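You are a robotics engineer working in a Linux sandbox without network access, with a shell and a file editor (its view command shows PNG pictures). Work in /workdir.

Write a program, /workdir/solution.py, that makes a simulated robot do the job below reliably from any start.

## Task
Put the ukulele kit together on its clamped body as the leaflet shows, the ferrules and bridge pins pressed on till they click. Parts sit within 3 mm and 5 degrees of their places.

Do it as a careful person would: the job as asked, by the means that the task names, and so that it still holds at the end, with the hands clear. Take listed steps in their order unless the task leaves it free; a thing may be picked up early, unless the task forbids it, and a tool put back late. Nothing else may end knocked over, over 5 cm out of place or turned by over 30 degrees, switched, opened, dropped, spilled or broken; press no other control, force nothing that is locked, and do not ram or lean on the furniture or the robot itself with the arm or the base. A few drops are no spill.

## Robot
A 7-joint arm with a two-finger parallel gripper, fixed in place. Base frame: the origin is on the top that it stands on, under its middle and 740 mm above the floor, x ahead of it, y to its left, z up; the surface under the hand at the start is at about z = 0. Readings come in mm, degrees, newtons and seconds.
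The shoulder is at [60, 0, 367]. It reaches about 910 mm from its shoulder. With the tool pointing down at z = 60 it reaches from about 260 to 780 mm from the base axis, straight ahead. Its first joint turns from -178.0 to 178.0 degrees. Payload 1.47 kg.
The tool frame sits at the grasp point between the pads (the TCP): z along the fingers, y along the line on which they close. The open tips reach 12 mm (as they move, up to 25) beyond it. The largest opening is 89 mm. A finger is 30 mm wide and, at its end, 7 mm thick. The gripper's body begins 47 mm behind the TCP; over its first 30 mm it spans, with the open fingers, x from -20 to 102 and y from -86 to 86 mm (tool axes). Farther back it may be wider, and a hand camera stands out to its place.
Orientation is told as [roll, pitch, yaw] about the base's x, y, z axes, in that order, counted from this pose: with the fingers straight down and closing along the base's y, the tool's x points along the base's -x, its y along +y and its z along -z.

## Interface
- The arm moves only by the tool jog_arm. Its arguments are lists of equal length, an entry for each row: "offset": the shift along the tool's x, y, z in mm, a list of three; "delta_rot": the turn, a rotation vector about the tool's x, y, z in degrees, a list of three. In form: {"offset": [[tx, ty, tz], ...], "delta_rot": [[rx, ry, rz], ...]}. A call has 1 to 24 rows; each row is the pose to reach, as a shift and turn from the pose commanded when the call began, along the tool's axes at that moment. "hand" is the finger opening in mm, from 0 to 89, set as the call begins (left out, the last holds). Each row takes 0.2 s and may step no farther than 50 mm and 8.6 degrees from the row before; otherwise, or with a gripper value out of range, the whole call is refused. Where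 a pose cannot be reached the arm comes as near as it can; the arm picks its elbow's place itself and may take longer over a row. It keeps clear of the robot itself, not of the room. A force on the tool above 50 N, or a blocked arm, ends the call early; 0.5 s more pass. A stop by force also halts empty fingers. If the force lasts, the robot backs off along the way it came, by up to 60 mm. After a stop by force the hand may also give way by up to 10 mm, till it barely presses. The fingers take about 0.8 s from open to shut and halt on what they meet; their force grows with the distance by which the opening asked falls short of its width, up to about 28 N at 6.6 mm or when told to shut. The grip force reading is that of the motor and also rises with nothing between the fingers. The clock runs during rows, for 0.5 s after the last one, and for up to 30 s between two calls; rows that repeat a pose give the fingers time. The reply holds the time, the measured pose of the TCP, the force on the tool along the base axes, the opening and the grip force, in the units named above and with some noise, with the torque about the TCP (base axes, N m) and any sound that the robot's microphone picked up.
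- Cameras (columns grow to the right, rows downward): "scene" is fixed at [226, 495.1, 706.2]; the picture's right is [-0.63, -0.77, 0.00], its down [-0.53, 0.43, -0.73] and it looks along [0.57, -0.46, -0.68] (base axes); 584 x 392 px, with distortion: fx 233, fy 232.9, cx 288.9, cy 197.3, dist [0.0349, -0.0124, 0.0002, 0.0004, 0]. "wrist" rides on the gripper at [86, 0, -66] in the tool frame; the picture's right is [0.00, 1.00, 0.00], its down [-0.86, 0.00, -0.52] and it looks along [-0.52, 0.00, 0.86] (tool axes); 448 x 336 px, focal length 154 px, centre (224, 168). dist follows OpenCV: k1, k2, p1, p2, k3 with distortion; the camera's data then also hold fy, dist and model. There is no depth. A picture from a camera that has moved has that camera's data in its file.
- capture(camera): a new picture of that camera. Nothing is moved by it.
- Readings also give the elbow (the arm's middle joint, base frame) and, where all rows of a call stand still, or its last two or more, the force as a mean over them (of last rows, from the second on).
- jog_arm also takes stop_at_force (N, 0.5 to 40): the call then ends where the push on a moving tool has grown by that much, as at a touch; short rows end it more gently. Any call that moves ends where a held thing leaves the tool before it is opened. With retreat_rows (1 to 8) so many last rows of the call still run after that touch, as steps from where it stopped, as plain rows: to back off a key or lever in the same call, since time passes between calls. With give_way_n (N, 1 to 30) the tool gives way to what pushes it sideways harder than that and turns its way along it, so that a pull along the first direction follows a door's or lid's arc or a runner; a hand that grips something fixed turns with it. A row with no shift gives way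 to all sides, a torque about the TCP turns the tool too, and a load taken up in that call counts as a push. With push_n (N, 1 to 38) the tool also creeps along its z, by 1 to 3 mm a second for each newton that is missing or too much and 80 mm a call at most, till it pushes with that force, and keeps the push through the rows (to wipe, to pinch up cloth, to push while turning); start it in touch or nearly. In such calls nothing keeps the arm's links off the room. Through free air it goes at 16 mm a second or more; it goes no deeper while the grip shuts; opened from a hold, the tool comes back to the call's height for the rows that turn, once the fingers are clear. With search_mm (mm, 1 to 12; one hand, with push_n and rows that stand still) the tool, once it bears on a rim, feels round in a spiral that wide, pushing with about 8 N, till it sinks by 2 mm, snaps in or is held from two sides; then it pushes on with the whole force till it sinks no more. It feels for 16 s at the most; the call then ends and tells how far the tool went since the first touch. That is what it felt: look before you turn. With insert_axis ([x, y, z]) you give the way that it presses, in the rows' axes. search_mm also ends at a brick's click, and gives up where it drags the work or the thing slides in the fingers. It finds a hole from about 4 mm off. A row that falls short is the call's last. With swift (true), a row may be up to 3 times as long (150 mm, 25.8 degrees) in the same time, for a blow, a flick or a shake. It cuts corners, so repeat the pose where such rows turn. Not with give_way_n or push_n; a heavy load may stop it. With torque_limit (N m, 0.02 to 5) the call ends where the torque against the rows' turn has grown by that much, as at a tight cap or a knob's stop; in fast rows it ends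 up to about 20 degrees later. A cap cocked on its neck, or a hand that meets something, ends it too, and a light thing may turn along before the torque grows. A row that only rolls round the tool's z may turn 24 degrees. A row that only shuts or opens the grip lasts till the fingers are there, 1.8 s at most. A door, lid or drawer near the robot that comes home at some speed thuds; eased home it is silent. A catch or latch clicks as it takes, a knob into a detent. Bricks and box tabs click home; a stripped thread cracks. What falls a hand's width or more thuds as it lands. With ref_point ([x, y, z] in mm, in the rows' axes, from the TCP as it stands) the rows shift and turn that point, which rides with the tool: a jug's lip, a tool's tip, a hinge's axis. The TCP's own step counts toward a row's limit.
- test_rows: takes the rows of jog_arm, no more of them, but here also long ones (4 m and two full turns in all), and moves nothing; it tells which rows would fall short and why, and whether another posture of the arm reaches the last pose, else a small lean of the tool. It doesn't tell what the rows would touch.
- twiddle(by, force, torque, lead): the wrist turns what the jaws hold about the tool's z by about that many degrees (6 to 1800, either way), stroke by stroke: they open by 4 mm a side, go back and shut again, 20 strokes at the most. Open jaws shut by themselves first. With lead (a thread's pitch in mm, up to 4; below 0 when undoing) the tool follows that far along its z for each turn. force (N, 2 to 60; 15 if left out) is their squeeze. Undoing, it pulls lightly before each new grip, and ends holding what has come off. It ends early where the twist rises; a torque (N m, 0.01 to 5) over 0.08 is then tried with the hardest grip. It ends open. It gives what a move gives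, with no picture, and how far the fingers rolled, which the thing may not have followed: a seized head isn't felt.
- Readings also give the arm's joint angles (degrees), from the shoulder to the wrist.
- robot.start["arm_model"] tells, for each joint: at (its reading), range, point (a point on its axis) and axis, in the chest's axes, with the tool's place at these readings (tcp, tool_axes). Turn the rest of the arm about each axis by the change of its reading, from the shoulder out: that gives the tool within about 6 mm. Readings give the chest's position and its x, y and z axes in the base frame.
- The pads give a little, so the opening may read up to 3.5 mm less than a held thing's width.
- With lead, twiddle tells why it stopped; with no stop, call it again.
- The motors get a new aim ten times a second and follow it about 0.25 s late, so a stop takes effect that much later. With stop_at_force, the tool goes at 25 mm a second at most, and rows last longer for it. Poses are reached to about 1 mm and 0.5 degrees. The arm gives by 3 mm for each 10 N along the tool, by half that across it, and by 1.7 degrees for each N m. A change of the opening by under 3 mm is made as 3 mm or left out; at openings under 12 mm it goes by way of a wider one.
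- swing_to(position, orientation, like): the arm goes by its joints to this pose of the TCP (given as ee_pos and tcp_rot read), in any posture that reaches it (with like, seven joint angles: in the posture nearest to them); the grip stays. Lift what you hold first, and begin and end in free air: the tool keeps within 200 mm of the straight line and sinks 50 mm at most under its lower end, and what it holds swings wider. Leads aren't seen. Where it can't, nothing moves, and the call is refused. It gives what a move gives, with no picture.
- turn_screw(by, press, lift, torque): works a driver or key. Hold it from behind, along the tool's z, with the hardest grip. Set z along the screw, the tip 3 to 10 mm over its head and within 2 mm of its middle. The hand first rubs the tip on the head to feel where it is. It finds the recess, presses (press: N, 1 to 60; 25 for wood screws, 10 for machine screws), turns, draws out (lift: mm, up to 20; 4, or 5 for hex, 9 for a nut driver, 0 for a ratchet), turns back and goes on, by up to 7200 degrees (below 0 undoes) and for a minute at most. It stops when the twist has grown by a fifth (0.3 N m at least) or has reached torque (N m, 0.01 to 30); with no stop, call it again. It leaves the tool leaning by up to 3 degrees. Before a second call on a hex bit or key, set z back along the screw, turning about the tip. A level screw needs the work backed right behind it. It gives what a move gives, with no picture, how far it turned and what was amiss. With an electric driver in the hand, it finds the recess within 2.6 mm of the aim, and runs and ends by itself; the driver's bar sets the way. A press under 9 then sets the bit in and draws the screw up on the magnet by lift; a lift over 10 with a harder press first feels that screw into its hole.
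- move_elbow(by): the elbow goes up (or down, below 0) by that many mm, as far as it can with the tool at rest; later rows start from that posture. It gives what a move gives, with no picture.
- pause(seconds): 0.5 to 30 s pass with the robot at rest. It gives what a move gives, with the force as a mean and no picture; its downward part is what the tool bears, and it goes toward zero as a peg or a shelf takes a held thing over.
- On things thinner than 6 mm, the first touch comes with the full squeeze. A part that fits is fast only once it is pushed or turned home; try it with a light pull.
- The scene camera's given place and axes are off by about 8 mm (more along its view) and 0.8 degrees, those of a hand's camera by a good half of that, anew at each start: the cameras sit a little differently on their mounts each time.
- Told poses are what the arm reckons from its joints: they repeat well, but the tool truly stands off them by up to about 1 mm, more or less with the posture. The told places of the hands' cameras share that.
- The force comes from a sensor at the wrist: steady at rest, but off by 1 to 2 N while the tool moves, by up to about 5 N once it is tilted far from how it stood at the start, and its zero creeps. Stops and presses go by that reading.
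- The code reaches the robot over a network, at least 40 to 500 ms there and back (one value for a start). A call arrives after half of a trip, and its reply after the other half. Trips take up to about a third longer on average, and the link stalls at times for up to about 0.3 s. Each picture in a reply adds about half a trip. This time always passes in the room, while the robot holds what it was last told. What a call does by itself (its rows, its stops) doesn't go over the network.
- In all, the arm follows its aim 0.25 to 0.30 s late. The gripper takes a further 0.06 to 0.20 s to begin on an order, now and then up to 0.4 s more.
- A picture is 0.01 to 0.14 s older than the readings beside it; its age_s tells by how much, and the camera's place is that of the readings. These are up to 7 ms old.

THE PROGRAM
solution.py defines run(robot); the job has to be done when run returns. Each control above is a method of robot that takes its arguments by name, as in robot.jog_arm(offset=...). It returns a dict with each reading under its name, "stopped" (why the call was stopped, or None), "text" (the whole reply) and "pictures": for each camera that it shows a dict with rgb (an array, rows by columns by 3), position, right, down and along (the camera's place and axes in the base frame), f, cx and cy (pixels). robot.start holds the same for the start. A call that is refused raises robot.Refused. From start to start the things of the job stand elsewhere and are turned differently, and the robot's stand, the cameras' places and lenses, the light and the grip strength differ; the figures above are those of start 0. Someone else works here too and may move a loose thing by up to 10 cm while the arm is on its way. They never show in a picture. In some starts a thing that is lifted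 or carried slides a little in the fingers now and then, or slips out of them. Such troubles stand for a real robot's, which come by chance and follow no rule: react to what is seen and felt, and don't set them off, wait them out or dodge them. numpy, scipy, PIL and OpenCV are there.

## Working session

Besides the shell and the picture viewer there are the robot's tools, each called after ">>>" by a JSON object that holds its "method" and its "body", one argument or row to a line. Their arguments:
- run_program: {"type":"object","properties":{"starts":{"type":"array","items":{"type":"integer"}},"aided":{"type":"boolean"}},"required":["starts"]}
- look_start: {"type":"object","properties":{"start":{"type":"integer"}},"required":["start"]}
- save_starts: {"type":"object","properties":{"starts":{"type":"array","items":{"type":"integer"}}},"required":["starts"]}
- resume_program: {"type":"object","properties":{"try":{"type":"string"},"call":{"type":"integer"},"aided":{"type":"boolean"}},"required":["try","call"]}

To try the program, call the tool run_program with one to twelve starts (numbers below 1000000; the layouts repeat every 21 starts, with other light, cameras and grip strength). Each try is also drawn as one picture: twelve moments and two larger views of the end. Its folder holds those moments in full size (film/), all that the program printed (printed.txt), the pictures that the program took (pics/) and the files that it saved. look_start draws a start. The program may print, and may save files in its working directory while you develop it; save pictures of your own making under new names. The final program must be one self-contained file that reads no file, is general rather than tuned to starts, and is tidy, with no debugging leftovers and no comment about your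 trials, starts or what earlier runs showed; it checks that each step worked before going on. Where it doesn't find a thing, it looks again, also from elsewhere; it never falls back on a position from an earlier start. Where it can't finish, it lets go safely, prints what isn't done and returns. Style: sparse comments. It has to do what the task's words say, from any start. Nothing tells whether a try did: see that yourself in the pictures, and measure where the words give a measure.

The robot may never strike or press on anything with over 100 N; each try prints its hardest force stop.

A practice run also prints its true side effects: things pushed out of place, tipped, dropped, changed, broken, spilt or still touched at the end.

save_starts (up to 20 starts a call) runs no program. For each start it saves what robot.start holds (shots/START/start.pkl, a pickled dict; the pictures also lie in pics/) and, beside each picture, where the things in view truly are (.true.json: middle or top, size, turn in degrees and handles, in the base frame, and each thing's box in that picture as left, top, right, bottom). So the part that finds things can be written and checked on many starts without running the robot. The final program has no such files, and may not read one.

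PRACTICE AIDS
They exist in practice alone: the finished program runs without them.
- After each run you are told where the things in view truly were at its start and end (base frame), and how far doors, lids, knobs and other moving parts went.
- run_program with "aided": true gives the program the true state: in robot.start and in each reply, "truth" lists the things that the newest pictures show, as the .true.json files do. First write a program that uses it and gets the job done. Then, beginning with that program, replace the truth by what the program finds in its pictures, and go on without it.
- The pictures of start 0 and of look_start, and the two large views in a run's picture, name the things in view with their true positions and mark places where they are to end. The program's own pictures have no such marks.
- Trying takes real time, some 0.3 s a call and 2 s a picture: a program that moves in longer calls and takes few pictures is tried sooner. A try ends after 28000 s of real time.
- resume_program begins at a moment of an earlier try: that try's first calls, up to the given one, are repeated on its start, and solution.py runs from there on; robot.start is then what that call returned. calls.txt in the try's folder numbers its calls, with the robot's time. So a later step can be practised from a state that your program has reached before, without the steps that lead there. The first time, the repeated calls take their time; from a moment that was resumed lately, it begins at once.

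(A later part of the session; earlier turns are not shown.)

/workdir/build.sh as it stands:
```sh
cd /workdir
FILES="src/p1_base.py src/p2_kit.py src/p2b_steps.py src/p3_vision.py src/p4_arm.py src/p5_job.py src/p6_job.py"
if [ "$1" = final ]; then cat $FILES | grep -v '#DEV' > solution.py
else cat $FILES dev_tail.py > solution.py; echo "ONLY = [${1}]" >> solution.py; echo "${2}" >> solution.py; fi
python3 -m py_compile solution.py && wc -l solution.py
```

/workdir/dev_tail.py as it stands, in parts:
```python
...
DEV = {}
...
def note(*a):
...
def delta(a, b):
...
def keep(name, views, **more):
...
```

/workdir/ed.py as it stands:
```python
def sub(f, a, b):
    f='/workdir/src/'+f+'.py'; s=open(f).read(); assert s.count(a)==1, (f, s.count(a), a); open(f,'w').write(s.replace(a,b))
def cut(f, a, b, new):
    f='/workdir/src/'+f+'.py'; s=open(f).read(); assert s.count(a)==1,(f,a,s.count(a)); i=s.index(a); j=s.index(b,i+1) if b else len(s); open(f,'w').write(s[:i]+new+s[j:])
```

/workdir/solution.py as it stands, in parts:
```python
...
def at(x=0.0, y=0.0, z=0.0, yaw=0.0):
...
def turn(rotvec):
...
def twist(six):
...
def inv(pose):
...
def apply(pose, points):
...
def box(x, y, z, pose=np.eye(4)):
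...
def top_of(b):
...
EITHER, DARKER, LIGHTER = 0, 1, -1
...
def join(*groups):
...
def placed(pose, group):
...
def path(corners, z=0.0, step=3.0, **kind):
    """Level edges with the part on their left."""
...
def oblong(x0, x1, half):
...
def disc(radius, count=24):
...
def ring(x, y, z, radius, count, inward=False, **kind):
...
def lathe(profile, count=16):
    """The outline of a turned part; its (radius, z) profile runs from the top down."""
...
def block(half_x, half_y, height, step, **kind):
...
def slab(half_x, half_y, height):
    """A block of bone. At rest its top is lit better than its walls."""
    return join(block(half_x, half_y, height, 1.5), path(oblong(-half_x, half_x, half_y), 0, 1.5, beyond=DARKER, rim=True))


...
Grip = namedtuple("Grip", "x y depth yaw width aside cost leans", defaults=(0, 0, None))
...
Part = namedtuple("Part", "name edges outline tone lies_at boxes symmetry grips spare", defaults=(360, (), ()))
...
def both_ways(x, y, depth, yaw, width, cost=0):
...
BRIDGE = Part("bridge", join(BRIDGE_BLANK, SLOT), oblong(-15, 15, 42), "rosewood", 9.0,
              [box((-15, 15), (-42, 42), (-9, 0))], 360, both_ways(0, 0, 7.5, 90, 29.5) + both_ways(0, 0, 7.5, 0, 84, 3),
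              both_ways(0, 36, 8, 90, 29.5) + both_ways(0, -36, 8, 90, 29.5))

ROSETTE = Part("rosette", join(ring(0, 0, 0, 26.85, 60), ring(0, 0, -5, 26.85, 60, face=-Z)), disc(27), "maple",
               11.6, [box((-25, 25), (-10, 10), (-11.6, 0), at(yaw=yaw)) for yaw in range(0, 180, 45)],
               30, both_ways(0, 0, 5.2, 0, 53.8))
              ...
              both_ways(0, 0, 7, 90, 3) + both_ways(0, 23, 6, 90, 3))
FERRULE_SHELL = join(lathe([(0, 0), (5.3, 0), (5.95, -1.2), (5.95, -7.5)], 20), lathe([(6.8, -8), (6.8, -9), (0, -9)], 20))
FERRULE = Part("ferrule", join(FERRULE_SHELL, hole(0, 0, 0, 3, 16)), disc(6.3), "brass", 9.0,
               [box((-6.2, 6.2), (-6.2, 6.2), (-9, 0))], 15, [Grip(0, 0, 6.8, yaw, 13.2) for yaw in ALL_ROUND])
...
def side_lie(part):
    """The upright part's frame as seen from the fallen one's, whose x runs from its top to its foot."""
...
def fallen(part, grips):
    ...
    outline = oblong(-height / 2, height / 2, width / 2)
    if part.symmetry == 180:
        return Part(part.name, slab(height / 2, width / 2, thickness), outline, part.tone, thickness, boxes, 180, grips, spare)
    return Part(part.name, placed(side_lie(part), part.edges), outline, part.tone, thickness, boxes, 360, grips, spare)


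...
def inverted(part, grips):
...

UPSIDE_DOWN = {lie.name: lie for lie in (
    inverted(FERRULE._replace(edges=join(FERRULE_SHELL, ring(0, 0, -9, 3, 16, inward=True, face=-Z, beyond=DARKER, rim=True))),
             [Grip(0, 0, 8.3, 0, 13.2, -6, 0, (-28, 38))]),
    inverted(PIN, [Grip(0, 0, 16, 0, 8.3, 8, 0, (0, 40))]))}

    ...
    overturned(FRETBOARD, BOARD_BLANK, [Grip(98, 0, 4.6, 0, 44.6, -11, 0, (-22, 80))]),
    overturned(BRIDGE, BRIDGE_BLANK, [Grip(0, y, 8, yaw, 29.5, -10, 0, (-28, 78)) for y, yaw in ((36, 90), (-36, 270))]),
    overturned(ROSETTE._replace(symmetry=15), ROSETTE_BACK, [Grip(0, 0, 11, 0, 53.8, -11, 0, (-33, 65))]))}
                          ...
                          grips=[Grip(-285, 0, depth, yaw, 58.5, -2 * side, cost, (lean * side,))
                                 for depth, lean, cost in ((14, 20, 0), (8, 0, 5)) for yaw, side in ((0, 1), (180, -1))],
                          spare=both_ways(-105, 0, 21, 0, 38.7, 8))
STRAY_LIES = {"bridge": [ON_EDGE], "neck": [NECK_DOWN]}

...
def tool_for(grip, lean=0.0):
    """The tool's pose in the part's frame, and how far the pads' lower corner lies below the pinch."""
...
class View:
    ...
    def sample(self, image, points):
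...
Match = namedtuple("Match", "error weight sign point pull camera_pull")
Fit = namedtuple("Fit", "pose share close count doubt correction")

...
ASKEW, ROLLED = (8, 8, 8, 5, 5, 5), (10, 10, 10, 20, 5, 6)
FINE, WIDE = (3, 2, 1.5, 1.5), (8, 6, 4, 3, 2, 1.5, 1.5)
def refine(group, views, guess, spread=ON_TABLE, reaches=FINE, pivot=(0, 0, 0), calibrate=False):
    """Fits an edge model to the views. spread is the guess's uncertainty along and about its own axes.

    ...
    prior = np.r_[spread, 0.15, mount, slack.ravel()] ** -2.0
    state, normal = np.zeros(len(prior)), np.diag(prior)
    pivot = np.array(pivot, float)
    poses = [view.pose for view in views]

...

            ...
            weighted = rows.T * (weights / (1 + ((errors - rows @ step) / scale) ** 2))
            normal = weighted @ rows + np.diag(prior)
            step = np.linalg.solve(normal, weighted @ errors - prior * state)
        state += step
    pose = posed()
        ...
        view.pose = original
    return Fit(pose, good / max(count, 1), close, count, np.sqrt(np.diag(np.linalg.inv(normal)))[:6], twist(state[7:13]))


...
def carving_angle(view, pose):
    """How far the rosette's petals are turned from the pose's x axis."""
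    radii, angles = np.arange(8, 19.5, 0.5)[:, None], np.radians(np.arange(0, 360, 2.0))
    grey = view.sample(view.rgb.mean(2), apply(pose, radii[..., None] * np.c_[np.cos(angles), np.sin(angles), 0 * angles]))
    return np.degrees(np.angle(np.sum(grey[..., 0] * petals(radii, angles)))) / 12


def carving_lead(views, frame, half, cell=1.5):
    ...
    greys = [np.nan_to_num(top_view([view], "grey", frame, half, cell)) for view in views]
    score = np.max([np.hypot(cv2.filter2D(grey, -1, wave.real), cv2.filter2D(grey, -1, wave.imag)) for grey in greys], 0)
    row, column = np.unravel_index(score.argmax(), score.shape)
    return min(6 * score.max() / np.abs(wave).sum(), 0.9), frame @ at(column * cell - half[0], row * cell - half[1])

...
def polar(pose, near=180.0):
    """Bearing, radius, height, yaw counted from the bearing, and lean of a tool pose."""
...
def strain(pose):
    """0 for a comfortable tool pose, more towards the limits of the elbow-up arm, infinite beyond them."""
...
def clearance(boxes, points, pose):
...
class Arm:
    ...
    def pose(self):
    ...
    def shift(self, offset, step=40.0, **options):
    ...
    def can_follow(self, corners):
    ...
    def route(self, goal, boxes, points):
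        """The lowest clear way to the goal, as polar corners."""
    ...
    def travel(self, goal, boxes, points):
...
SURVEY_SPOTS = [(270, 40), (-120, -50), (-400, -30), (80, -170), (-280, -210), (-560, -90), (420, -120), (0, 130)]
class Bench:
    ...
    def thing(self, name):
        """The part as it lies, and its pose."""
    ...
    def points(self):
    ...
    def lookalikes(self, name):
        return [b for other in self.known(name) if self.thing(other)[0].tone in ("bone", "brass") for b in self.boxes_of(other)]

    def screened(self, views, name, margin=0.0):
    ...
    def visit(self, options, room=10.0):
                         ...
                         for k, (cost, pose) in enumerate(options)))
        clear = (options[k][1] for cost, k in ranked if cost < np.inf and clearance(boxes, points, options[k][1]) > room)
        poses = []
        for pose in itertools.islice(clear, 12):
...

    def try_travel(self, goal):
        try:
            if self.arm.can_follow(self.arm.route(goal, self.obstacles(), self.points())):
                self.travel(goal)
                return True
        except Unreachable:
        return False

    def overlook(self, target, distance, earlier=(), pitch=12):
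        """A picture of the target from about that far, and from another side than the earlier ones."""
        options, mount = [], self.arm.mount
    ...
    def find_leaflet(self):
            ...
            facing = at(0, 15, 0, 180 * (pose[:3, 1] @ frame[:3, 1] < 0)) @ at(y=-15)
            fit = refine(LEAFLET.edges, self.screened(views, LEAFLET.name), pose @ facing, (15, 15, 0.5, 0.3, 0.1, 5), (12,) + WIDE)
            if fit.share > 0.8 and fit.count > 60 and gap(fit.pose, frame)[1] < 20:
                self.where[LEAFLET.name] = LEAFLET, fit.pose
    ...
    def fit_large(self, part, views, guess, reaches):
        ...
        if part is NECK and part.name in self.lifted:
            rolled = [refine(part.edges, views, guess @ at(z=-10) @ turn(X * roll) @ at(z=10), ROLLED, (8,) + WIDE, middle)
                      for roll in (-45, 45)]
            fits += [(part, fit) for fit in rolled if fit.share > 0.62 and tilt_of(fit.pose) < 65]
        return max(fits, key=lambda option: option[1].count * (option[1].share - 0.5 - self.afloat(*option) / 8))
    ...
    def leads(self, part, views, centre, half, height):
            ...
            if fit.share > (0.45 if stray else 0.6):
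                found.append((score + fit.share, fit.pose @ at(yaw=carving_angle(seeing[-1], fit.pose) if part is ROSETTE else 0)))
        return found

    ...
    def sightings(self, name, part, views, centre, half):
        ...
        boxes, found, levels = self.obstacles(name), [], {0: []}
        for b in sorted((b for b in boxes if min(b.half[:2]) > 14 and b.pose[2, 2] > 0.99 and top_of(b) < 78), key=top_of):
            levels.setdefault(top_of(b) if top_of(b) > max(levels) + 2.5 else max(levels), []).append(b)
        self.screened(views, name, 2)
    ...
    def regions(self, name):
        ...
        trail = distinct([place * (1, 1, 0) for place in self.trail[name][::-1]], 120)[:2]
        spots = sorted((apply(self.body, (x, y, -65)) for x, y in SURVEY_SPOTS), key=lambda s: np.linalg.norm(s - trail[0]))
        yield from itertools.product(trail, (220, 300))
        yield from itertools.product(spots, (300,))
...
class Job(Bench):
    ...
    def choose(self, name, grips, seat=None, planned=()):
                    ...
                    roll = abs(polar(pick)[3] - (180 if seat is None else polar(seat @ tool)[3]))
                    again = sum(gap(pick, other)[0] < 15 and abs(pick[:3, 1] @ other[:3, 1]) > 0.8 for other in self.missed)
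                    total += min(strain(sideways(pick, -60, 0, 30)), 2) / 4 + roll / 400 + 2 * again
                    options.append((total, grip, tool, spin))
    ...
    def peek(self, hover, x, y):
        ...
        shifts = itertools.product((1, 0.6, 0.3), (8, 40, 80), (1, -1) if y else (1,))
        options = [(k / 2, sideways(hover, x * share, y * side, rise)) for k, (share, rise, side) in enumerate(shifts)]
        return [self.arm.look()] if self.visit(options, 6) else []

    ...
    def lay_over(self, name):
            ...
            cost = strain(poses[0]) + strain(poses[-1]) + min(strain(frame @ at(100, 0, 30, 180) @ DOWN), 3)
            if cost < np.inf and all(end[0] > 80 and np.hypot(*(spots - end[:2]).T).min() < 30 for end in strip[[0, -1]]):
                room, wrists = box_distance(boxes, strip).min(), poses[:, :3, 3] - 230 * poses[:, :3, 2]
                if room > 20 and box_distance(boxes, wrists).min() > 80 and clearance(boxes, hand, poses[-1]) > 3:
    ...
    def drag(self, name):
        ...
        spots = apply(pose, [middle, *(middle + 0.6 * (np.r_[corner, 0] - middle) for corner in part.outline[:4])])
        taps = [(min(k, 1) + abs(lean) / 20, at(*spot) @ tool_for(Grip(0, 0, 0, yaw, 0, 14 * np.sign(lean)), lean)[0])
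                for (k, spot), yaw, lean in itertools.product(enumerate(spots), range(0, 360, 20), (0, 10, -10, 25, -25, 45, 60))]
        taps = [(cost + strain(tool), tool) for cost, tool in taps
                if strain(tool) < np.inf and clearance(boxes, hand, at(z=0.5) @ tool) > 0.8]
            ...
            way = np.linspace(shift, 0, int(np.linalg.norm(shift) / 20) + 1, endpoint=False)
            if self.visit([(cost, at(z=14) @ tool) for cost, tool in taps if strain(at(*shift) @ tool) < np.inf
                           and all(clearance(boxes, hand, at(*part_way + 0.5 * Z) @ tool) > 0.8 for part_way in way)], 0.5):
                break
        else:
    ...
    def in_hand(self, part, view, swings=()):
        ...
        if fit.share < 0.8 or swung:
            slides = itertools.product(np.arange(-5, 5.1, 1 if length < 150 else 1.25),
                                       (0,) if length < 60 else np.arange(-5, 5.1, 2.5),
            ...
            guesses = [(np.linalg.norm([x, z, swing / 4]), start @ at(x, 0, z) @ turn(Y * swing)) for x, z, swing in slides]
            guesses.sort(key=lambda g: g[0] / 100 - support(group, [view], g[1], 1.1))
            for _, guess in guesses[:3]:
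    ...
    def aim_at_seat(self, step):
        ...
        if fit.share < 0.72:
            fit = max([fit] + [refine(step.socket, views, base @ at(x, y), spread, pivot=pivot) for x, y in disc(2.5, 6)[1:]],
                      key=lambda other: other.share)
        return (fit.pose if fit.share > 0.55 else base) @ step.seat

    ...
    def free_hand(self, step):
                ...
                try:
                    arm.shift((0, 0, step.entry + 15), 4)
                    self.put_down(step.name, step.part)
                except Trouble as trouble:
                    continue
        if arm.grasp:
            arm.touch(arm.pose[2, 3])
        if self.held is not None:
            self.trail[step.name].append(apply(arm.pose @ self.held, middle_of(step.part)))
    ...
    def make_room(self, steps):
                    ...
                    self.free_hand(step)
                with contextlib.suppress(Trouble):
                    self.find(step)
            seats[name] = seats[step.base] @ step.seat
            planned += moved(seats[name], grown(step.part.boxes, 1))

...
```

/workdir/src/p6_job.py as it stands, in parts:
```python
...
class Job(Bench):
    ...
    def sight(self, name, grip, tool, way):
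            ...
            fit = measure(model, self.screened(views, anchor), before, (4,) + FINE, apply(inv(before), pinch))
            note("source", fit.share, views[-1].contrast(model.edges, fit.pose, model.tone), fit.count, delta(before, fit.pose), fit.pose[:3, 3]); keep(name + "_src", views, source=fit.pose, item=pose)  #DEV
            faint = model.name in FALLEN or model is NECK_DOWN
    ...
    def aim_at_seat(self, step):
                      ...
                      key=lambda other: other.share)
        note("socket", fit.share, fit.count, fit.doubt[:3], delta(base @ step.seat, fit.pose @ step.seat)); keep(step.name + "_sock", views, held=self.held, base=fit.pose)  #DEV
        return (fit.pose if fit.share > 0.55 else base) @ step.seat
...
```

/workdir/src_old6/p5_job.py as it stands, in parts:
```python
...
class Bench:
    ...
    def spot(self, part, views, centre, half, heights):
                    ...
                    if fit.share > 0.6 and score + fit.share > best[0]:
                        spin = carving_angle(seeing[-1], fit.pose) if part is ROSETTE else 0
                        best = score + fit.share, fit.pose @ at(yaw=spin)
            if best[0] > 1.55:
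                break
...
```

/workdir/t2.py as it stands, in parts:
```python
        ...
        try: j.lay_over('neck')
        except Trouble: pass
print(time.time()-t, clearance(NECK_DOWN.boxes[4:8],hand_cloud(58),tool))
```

```bash
cd /workdir; cat > e1.py <<'EOF'
from ed import *
sub('p5_job', '''        try:
            if self.arm.can_follow(self.arm.route(goal, self.obstacles(), self.points())):
                self.travel(goal)
                return True
        except Unreachable:
            note("  unreachable", polar(goal).round())  #DEV
        return False
''', '''        with contextlib.suppress(Unreachable):
            if self.arm.can_follow(self.arm.route(goal, self.obstacles(), self.points())):
                self.travel(goal)
                return True
        return False
''')
sub('p6_job', '''                try:
                    arm.shift((0, 0, step.entry + 15), 4)
                    self.put_down(step.name, step.part)
                except Trouble as trouble:
                    note("free hand:", trouble)  #DEV
                    continue
''', '''                with contextlib.suppress(Trouble):
                    arm.shift((0, 0, step.entry + 15), 4)
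                    self.put_down(step.name, step.part)
''')
sub('p6_job', '''                except Trouble as trouble:
                    note("TROUBLE", trouble)  #DEV
                    self.free_hand(step)
''', '''                except Trouble:
                    note("TROUBLE making room")  #DEV
                    self.free_hand(step)
''')
sub('p6_job', '''        options = [(k / 2, sideways(hover, x * share, y * side, rise)) for k, (share, rise, side) in enumerate(shifts)]
''', '''        poses = [sideways(hover, x * share, y * side, rise) for share, rise, side in shifts]
        options = [(k / 2 + max(215 - polar(pose)[1], 0) / 8, pose) for k, pose in enumerate(poses)]
''')
# line lengths
sub('p2_kit', '''    return join(block(half_x, half_y, height, 1.5), path(oblong(-half_x, half_x, half_y), 0, 1.5, beyond=DARKER, rim=True))
''', '''    top = path(oblong(-half_x, half_x, half_y), 0, 1.5, beyond=DARKER, rim=True)
    return join(block(half_x, half_y, height, 1.5), top)
''')
sub('p2_kit', '''              [box((-15, 15), (-42, 42), (-9, 0))], 360, both_ways(0, 0, 7.5, 90, 29.5) + both_ways(0, 0, 7.5, 0, 84, 3),
''', '''              [box((-15, 15), (-42, 42), (-9, 0))], 360,
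              both_ways(0, 0, 7.5, 90, 29.5) + both_ways(0, 0, 7.5, 0, 84, 3),
''')
sub('p2_kit', '''(5.95, -7.5)], 20), lathe(''', '''(5.95, -7.5)], 20),
                     lathe(''')
sub('p2_kit', '''    if part.symmetry == 180:
        return Part(part.name, slab(height / 2, width / 2, thickness), outline, part.tone, thickness, boxes, 180, grips, spare)
    return Part(part.name, placed(side_lie(part), part.edges), outline, part.tone, thickness, boxes, 360, grips, spare)
''', '''    is_slab = part.symmetry == 180
    model = slab(height / 2, width / 2, thickness) if is_slab else placed(side_lie(part), part.edges)
    return Part(part.name, model, outline, part.tone, thickness, boxes, 180 if is_slab else 360, grips, spare)
''')
sub('p2_kit', '''UPSIDE_DOWN = {lie.name: lie for lie in (
    inverted(FERRULE._replace(edges=join(FERRULE_SHELL, ring(0, 0, -9, 3, 16, inward=True, face=-Z, beyond=DARKER, rim=True))),
             [Grip(0, 0, 8.3, 0, 13.2, -6, 0, (-28, 38))]),
''', '''FERRULE_BACK = join(FERRULE_SHELL, ring(0, 0, -9, 3, 16, inward=True, face=-Z, beyond=DARKER, rim=True))
UPSIDE_DOWN = {lie.name: lie for lie in (
    inverted(FERRULE._replace(edges=FERRULE_BACK), [Grip(0, 0, 8.3, 0, 13.2, -6, 0, (-28, 38))]),
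''')
sub('p2_kit', '''[Grip(0, y, 8, yaw, 29.5, -10, 0, (-28, 78)) for y, yaw in ((36, 90), (-36, 270))]),''', '''[Grip(0, 36 * end, 8, 90 * end, 29.5, -10, 0, (-28, 78)) for end in (1, -1)]),''')
sub('p2_kit', '''                                 for depth, lean, cost in ((14, 20, 0), (8, 0, 5)) for yaw, side in ((0, 1), (180, -1))],
''', '''                                 for depth, lean, cost in ((14, 20, 0), (8, 0, 5))
                                 for yaw, side in ((0, 1), (180, -1))],
''')
sub('p3_vision', '''    return Fit(pose, good / max(count, 1), close, count, np.sqrt(np.diag(np.linalg.inv(normal)))[:6], twist(state[7:13]))
''', '''    return Fit(pose, good / max(count, 1), close, count, twist(state[7:13]))
''')
sub('p3_vision', '"pose share close count doubt correction"', '"pose share close count correction"')
sub('p3_vision', '''    state, normal = np.zeros(len(prior)), np.diag(prior)
    pivot = np.array(pivot, float)
''', '''    state, pivot = np.zeros(len(prior)), np.array(pivot, float)
''')
sub('p3_vision', '''            normal = weighted @ rows + np.diag(prior)
            step = np.linalg.solve(normal, weighted @ errors - prior * state)
''', '''            step = np.linalg.solve(weighted @ rows + np.diag(prior), weighted @ errors - prior * state)
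''')
sub('p6_job', 'fit.count, fit.doubt[:3], delta(', 'fit.count, delta(')
sub('p3_vision', '''    grey = view.sample(view.rgb.mean(2), apply(pose, radii[..., None] * np.c_[np.cos(angles), np.sin(angles), 0 * angles]))
''', '''    points = radii[..., None] * np.c_[np.cos(angles), np.sin(angles), 0 * angles]
    grey = view.sample(view.rgb.mean(2), apply(pose, points))
''')
sub('p3_vision', '''    score = np.max([np.hypot(cv2.filter2D(grey, -1, wave.real), cv2.filter2D(grey, -1, wave.imag)) for grey in greys], 0)
''', '''    score = np.max([np.hypot(*(cv2.filter2D(grey, -1, half_wave) for half_wave in (wave.real, wave.imag)))
                    for grey in greys], 0)
''')
sub('p5_job', '''        return [b for other in self.known(name) if self.thing(other)[0].tone in ("bone", "brass") for b in self.boxes_of(other)]
''', '''        others = [other for other in self.known(name) if self.thing(other)[0].tone in ("bone", "brass")]
        return [b for other in others for b in self.boxes_of(other)]
''')
sub('p5_job', '''        clear = (options[k][1] for cost, k in ranked if cost < np.inf and clearance(boxes, points, options[k][1]) > room)
''', '''        feasible = (options[k][1] for cost, k in ranked if cost < np.inf)
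        clear = (pose for pose in feasible if clearance(boxes, points, pose) > room)
''')
sub('p5_job', '''pose @ facing, (15, 15, 0.5, 0.3, 0.1, 5), (12,) + WIDE)''', '''pose @ facing,
                         (15, 15, 0.5, 0.3, 0.1, 5), (12,) + WIDE)''')
sub('p5_job', '''            rolled = [refine(part.edges, views, guess @ at(z=-10) @ turn(X * roll) @ at(z=10), ROLLED, (8,) + WIDE, middle)
                      for roll in (-45, 45)]
''', '''            guesses = [guess @ at(z=-10) @ turn(X * roll) @ at(z=10) for roll in (-45, 45)]
            rolled = [refine(part.edges, views, pose, ROLLED, (8,) + WIDE, middle) for pose in guesses]
''')
sub('p5_job', '''                found.append((score + fit.share, fit.pose @ at(yaw=carving_angle(seeing[-1], fit.pose) if part is ROSETTE else 0)))
''', '''                spin = carving_angle(seeing[-1], fit.pose) if part is ROSETTE else 0
                found.append((score + fit.share, fit.pose @ at(yaw=spin)))
''')
sub('p5_job', '''        for b in sorted((b for b in boxes if min(b.half[:2]) > 14 and b.pose[2, 2] > 0.99 and top_of(b) < 78), key=top_of):
''', '''        ledges = [b for b in boxes if min(b.half[:2]) > 14 and b.pose[2, 2] > 0.99 and top_of(b) < 78]
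        for b in sorted(ledges, key=top_of):
''')
sub('p5_job', '''        spots = sorted((apply(self.body, (x, y, -65)) for x, y in SURVEY_SPOTS), key=lambda s: np.linalg.norm(s - trail[0]))
''', '''        spots = [apply(self.body, (x, y, -65)) for x, y in SURVEY_SPOTS]
        spots.sort(key=lambda spot: np.linalg.norm(spot - trail[0]))
''')
sub('p6_job', '''abs(pick[:3, 1] @ other[:3, 1]) > 0.8 for other in self.missed)''', '''abs(pick[:3, 1] @ other[:3, 1]) > 0.8
                                for other in self.missed)''')
sub('p6_job', '''            if cost < np.inf and all(end[0] > 80 and np.hypot(*(spots - end[:2]).T).min() < 30 for end in strip[[0, -1]]):
''', '''            on_table = all(end[0] > 80 and np.hypot(*(spots - end[:2]).T).min() < 30 for end in strip[[0, -1]])
            if cost < np.inf and on_table:
''')
sub('p6_job', '''        taps = [(min(k, 1) + abs(lean) / 20, at(*spot) @ tool_for(Grip(0, 0, 0, yaw, 0, 14 * np.sign(lean)), lean)[0])
                for (k, spot), yaw, lean in itertools.product(enumerate(spots), range(0, 360, 20), (0, 10, -10, 25, -25, 45, 60))]
''', '''        taps = [(min(k, 1) + abs(lean) / 20, at(*spot) @ tool_for(Grip(0, 0, 0, yaw, 0, 14 * np.sign(lean)), lean)[0])
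                for k, spot in enumerate(spots) for yaw in range(0, 360, 20) for lean in (0, 10, -10, 25, -25, 45, 60)]
''')
sub('p6_job', '''            if self.visit([(cost, at(z=14) @ tool) for cost, tool in taps if strain(at(*shift) @ tool) < np.inf
                           and all(clearance(boxes, hand, at(*part_way + 0.5 * Z) @ tool) > 0.8 for part_way in way)], 0.5):
''', '''            options = [(cost, at(z=14) @ tool) for cost, tool in taps if strain(at(*shift) @ tool) < np.inf
                       and all(clearance(boxes, hand, at(*part_way + 0.5 * Z) @ tool) > 0.8 for part_way in way)]
            if self.visit(options, 0.5):
''')
cut('p6_job', '''            slides = itertools.product(np.arange(-5, 5.1, 1 if''', '''            guesses.sort(''', '''            if not swung:
                swings = np.arange(-10, 10.1, 2 if length > 150 else 5) if length > 60 else (0,)
            slides = itertools.product(np.arange(-5, 5.1, 1 if length < 150 else 1.25),
                                       (0,) if length < 60 else np.arange(-5, 5.1, 2.5), swings)
            guesses = [(np.linalg.norm([x, z, swing / 4]), start @ at(x, 0, z) @ turn(Y * swing))
                       for x, z, swing in slides]
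''')
sub('p6_job', '''            fit = max([fit] + [refine(step.socket, views, base @ at(x, y), spread, pivot=pivot) for x, y in disc(2.5, 6)[1:]],
                      key=lambda other: other.share)
''', '''            others = [refine(step.socket, views, base @ at(x, y), spread, pivot=pivot) for x, y in disc(2.5, 6)[1:]]
            fit = max([fit] + others, key=lambda other: other.share)
''')
EOF
python3 e1.py; sh build.sh final; cat > chk.py <<'EOF'
import ast,re,builtins
src=open('/workdir/solution.py').read(); t=ast.parse(src)
names=[]
for n in ast.walk(t):
    if isinstance(n,(ast.FunctionDef,ast.ClassDef)): names.append(n.name)
for n in t.body:
    if isinstance(n,ast.Assign):
        for x in ast.walk(n.targets[0]):
            if isinstance(x,ast.Name): names.append(x.id)
    if isinstance(n,(ast.Import,ast.ImportFrom)): names+= [a.asname or a.name for a in n.names]
print('unused',[n for n in names if len(re.findall(r'\b'+n+r'\b',src))<2])
top=set(names)|set(dir(builtins))
def stores(f): return {x.id for x in ast.walk(f) if isinstance(x,ast.Name) and isinstance(x.ctx,ast.Store)}|{a.arg for a in ast.walk(f) if isinstance(a,ast.arg)}|{h.name for h in ast.walk(f) if isinstance(h,ast.ExceptHandler) and h.name}
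fs=[n for n in t.body if not isinstance(n,ast.ClassDef)]+[m for n in t.body if isinstance(n,ast.ClassDef) for m in n.body]
for f in fs:
    st=stores(f); ld={x.id for x in ast.walk(f) if isinstance(x,ast.Name) and isinstance(x.ctx,ast.Load)}
    if isinstance(f,ast.FunctionDef) and st-ld-{'_','self'}: print('never read',f.name,st-ld-{'_','self'})
    if ld-st-top: print('undefined',getattr(f,'name',f.lineno),ld-st-top)
attrs={x.attr for x in ast.walk(t) if isinstance(x,ast.Attribute) and isinstance(x.ctx,ast.Store)}
print('attrs unread',attrs-{x.attr for x in ast.walk(t) if isinstance(x,ast.Attribute) and isinstance(x.ctx,ast.Load)})
print('long',[k+1 for k,l in enumerate(src.splitlines()) if len(l)>120], 'DEV' in src, 'note(' in src, 'keep(' in src)
EOF
python3 chk.py; python3 -c "import solution"
```

```text
2288 solution.py
unused []
attrs unread set()
long [] False False False
```

```bash
cd /workdir && sh build.sh final && python3 chk.py && wc -l solution.py && cp solution.py final_candidate_1.py && ls runs | tail -15
```

```text
2288 solution.py
unused []
attrs unread set()
long [] False False False
2288 solution.py
044_start15
044_start3
044_start8
045_start112
045_start113
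045_start114
045_start115
045_start116
045_start117
045_start118
045_start119
045_start120
045_start121
045_start122
045_start123
```

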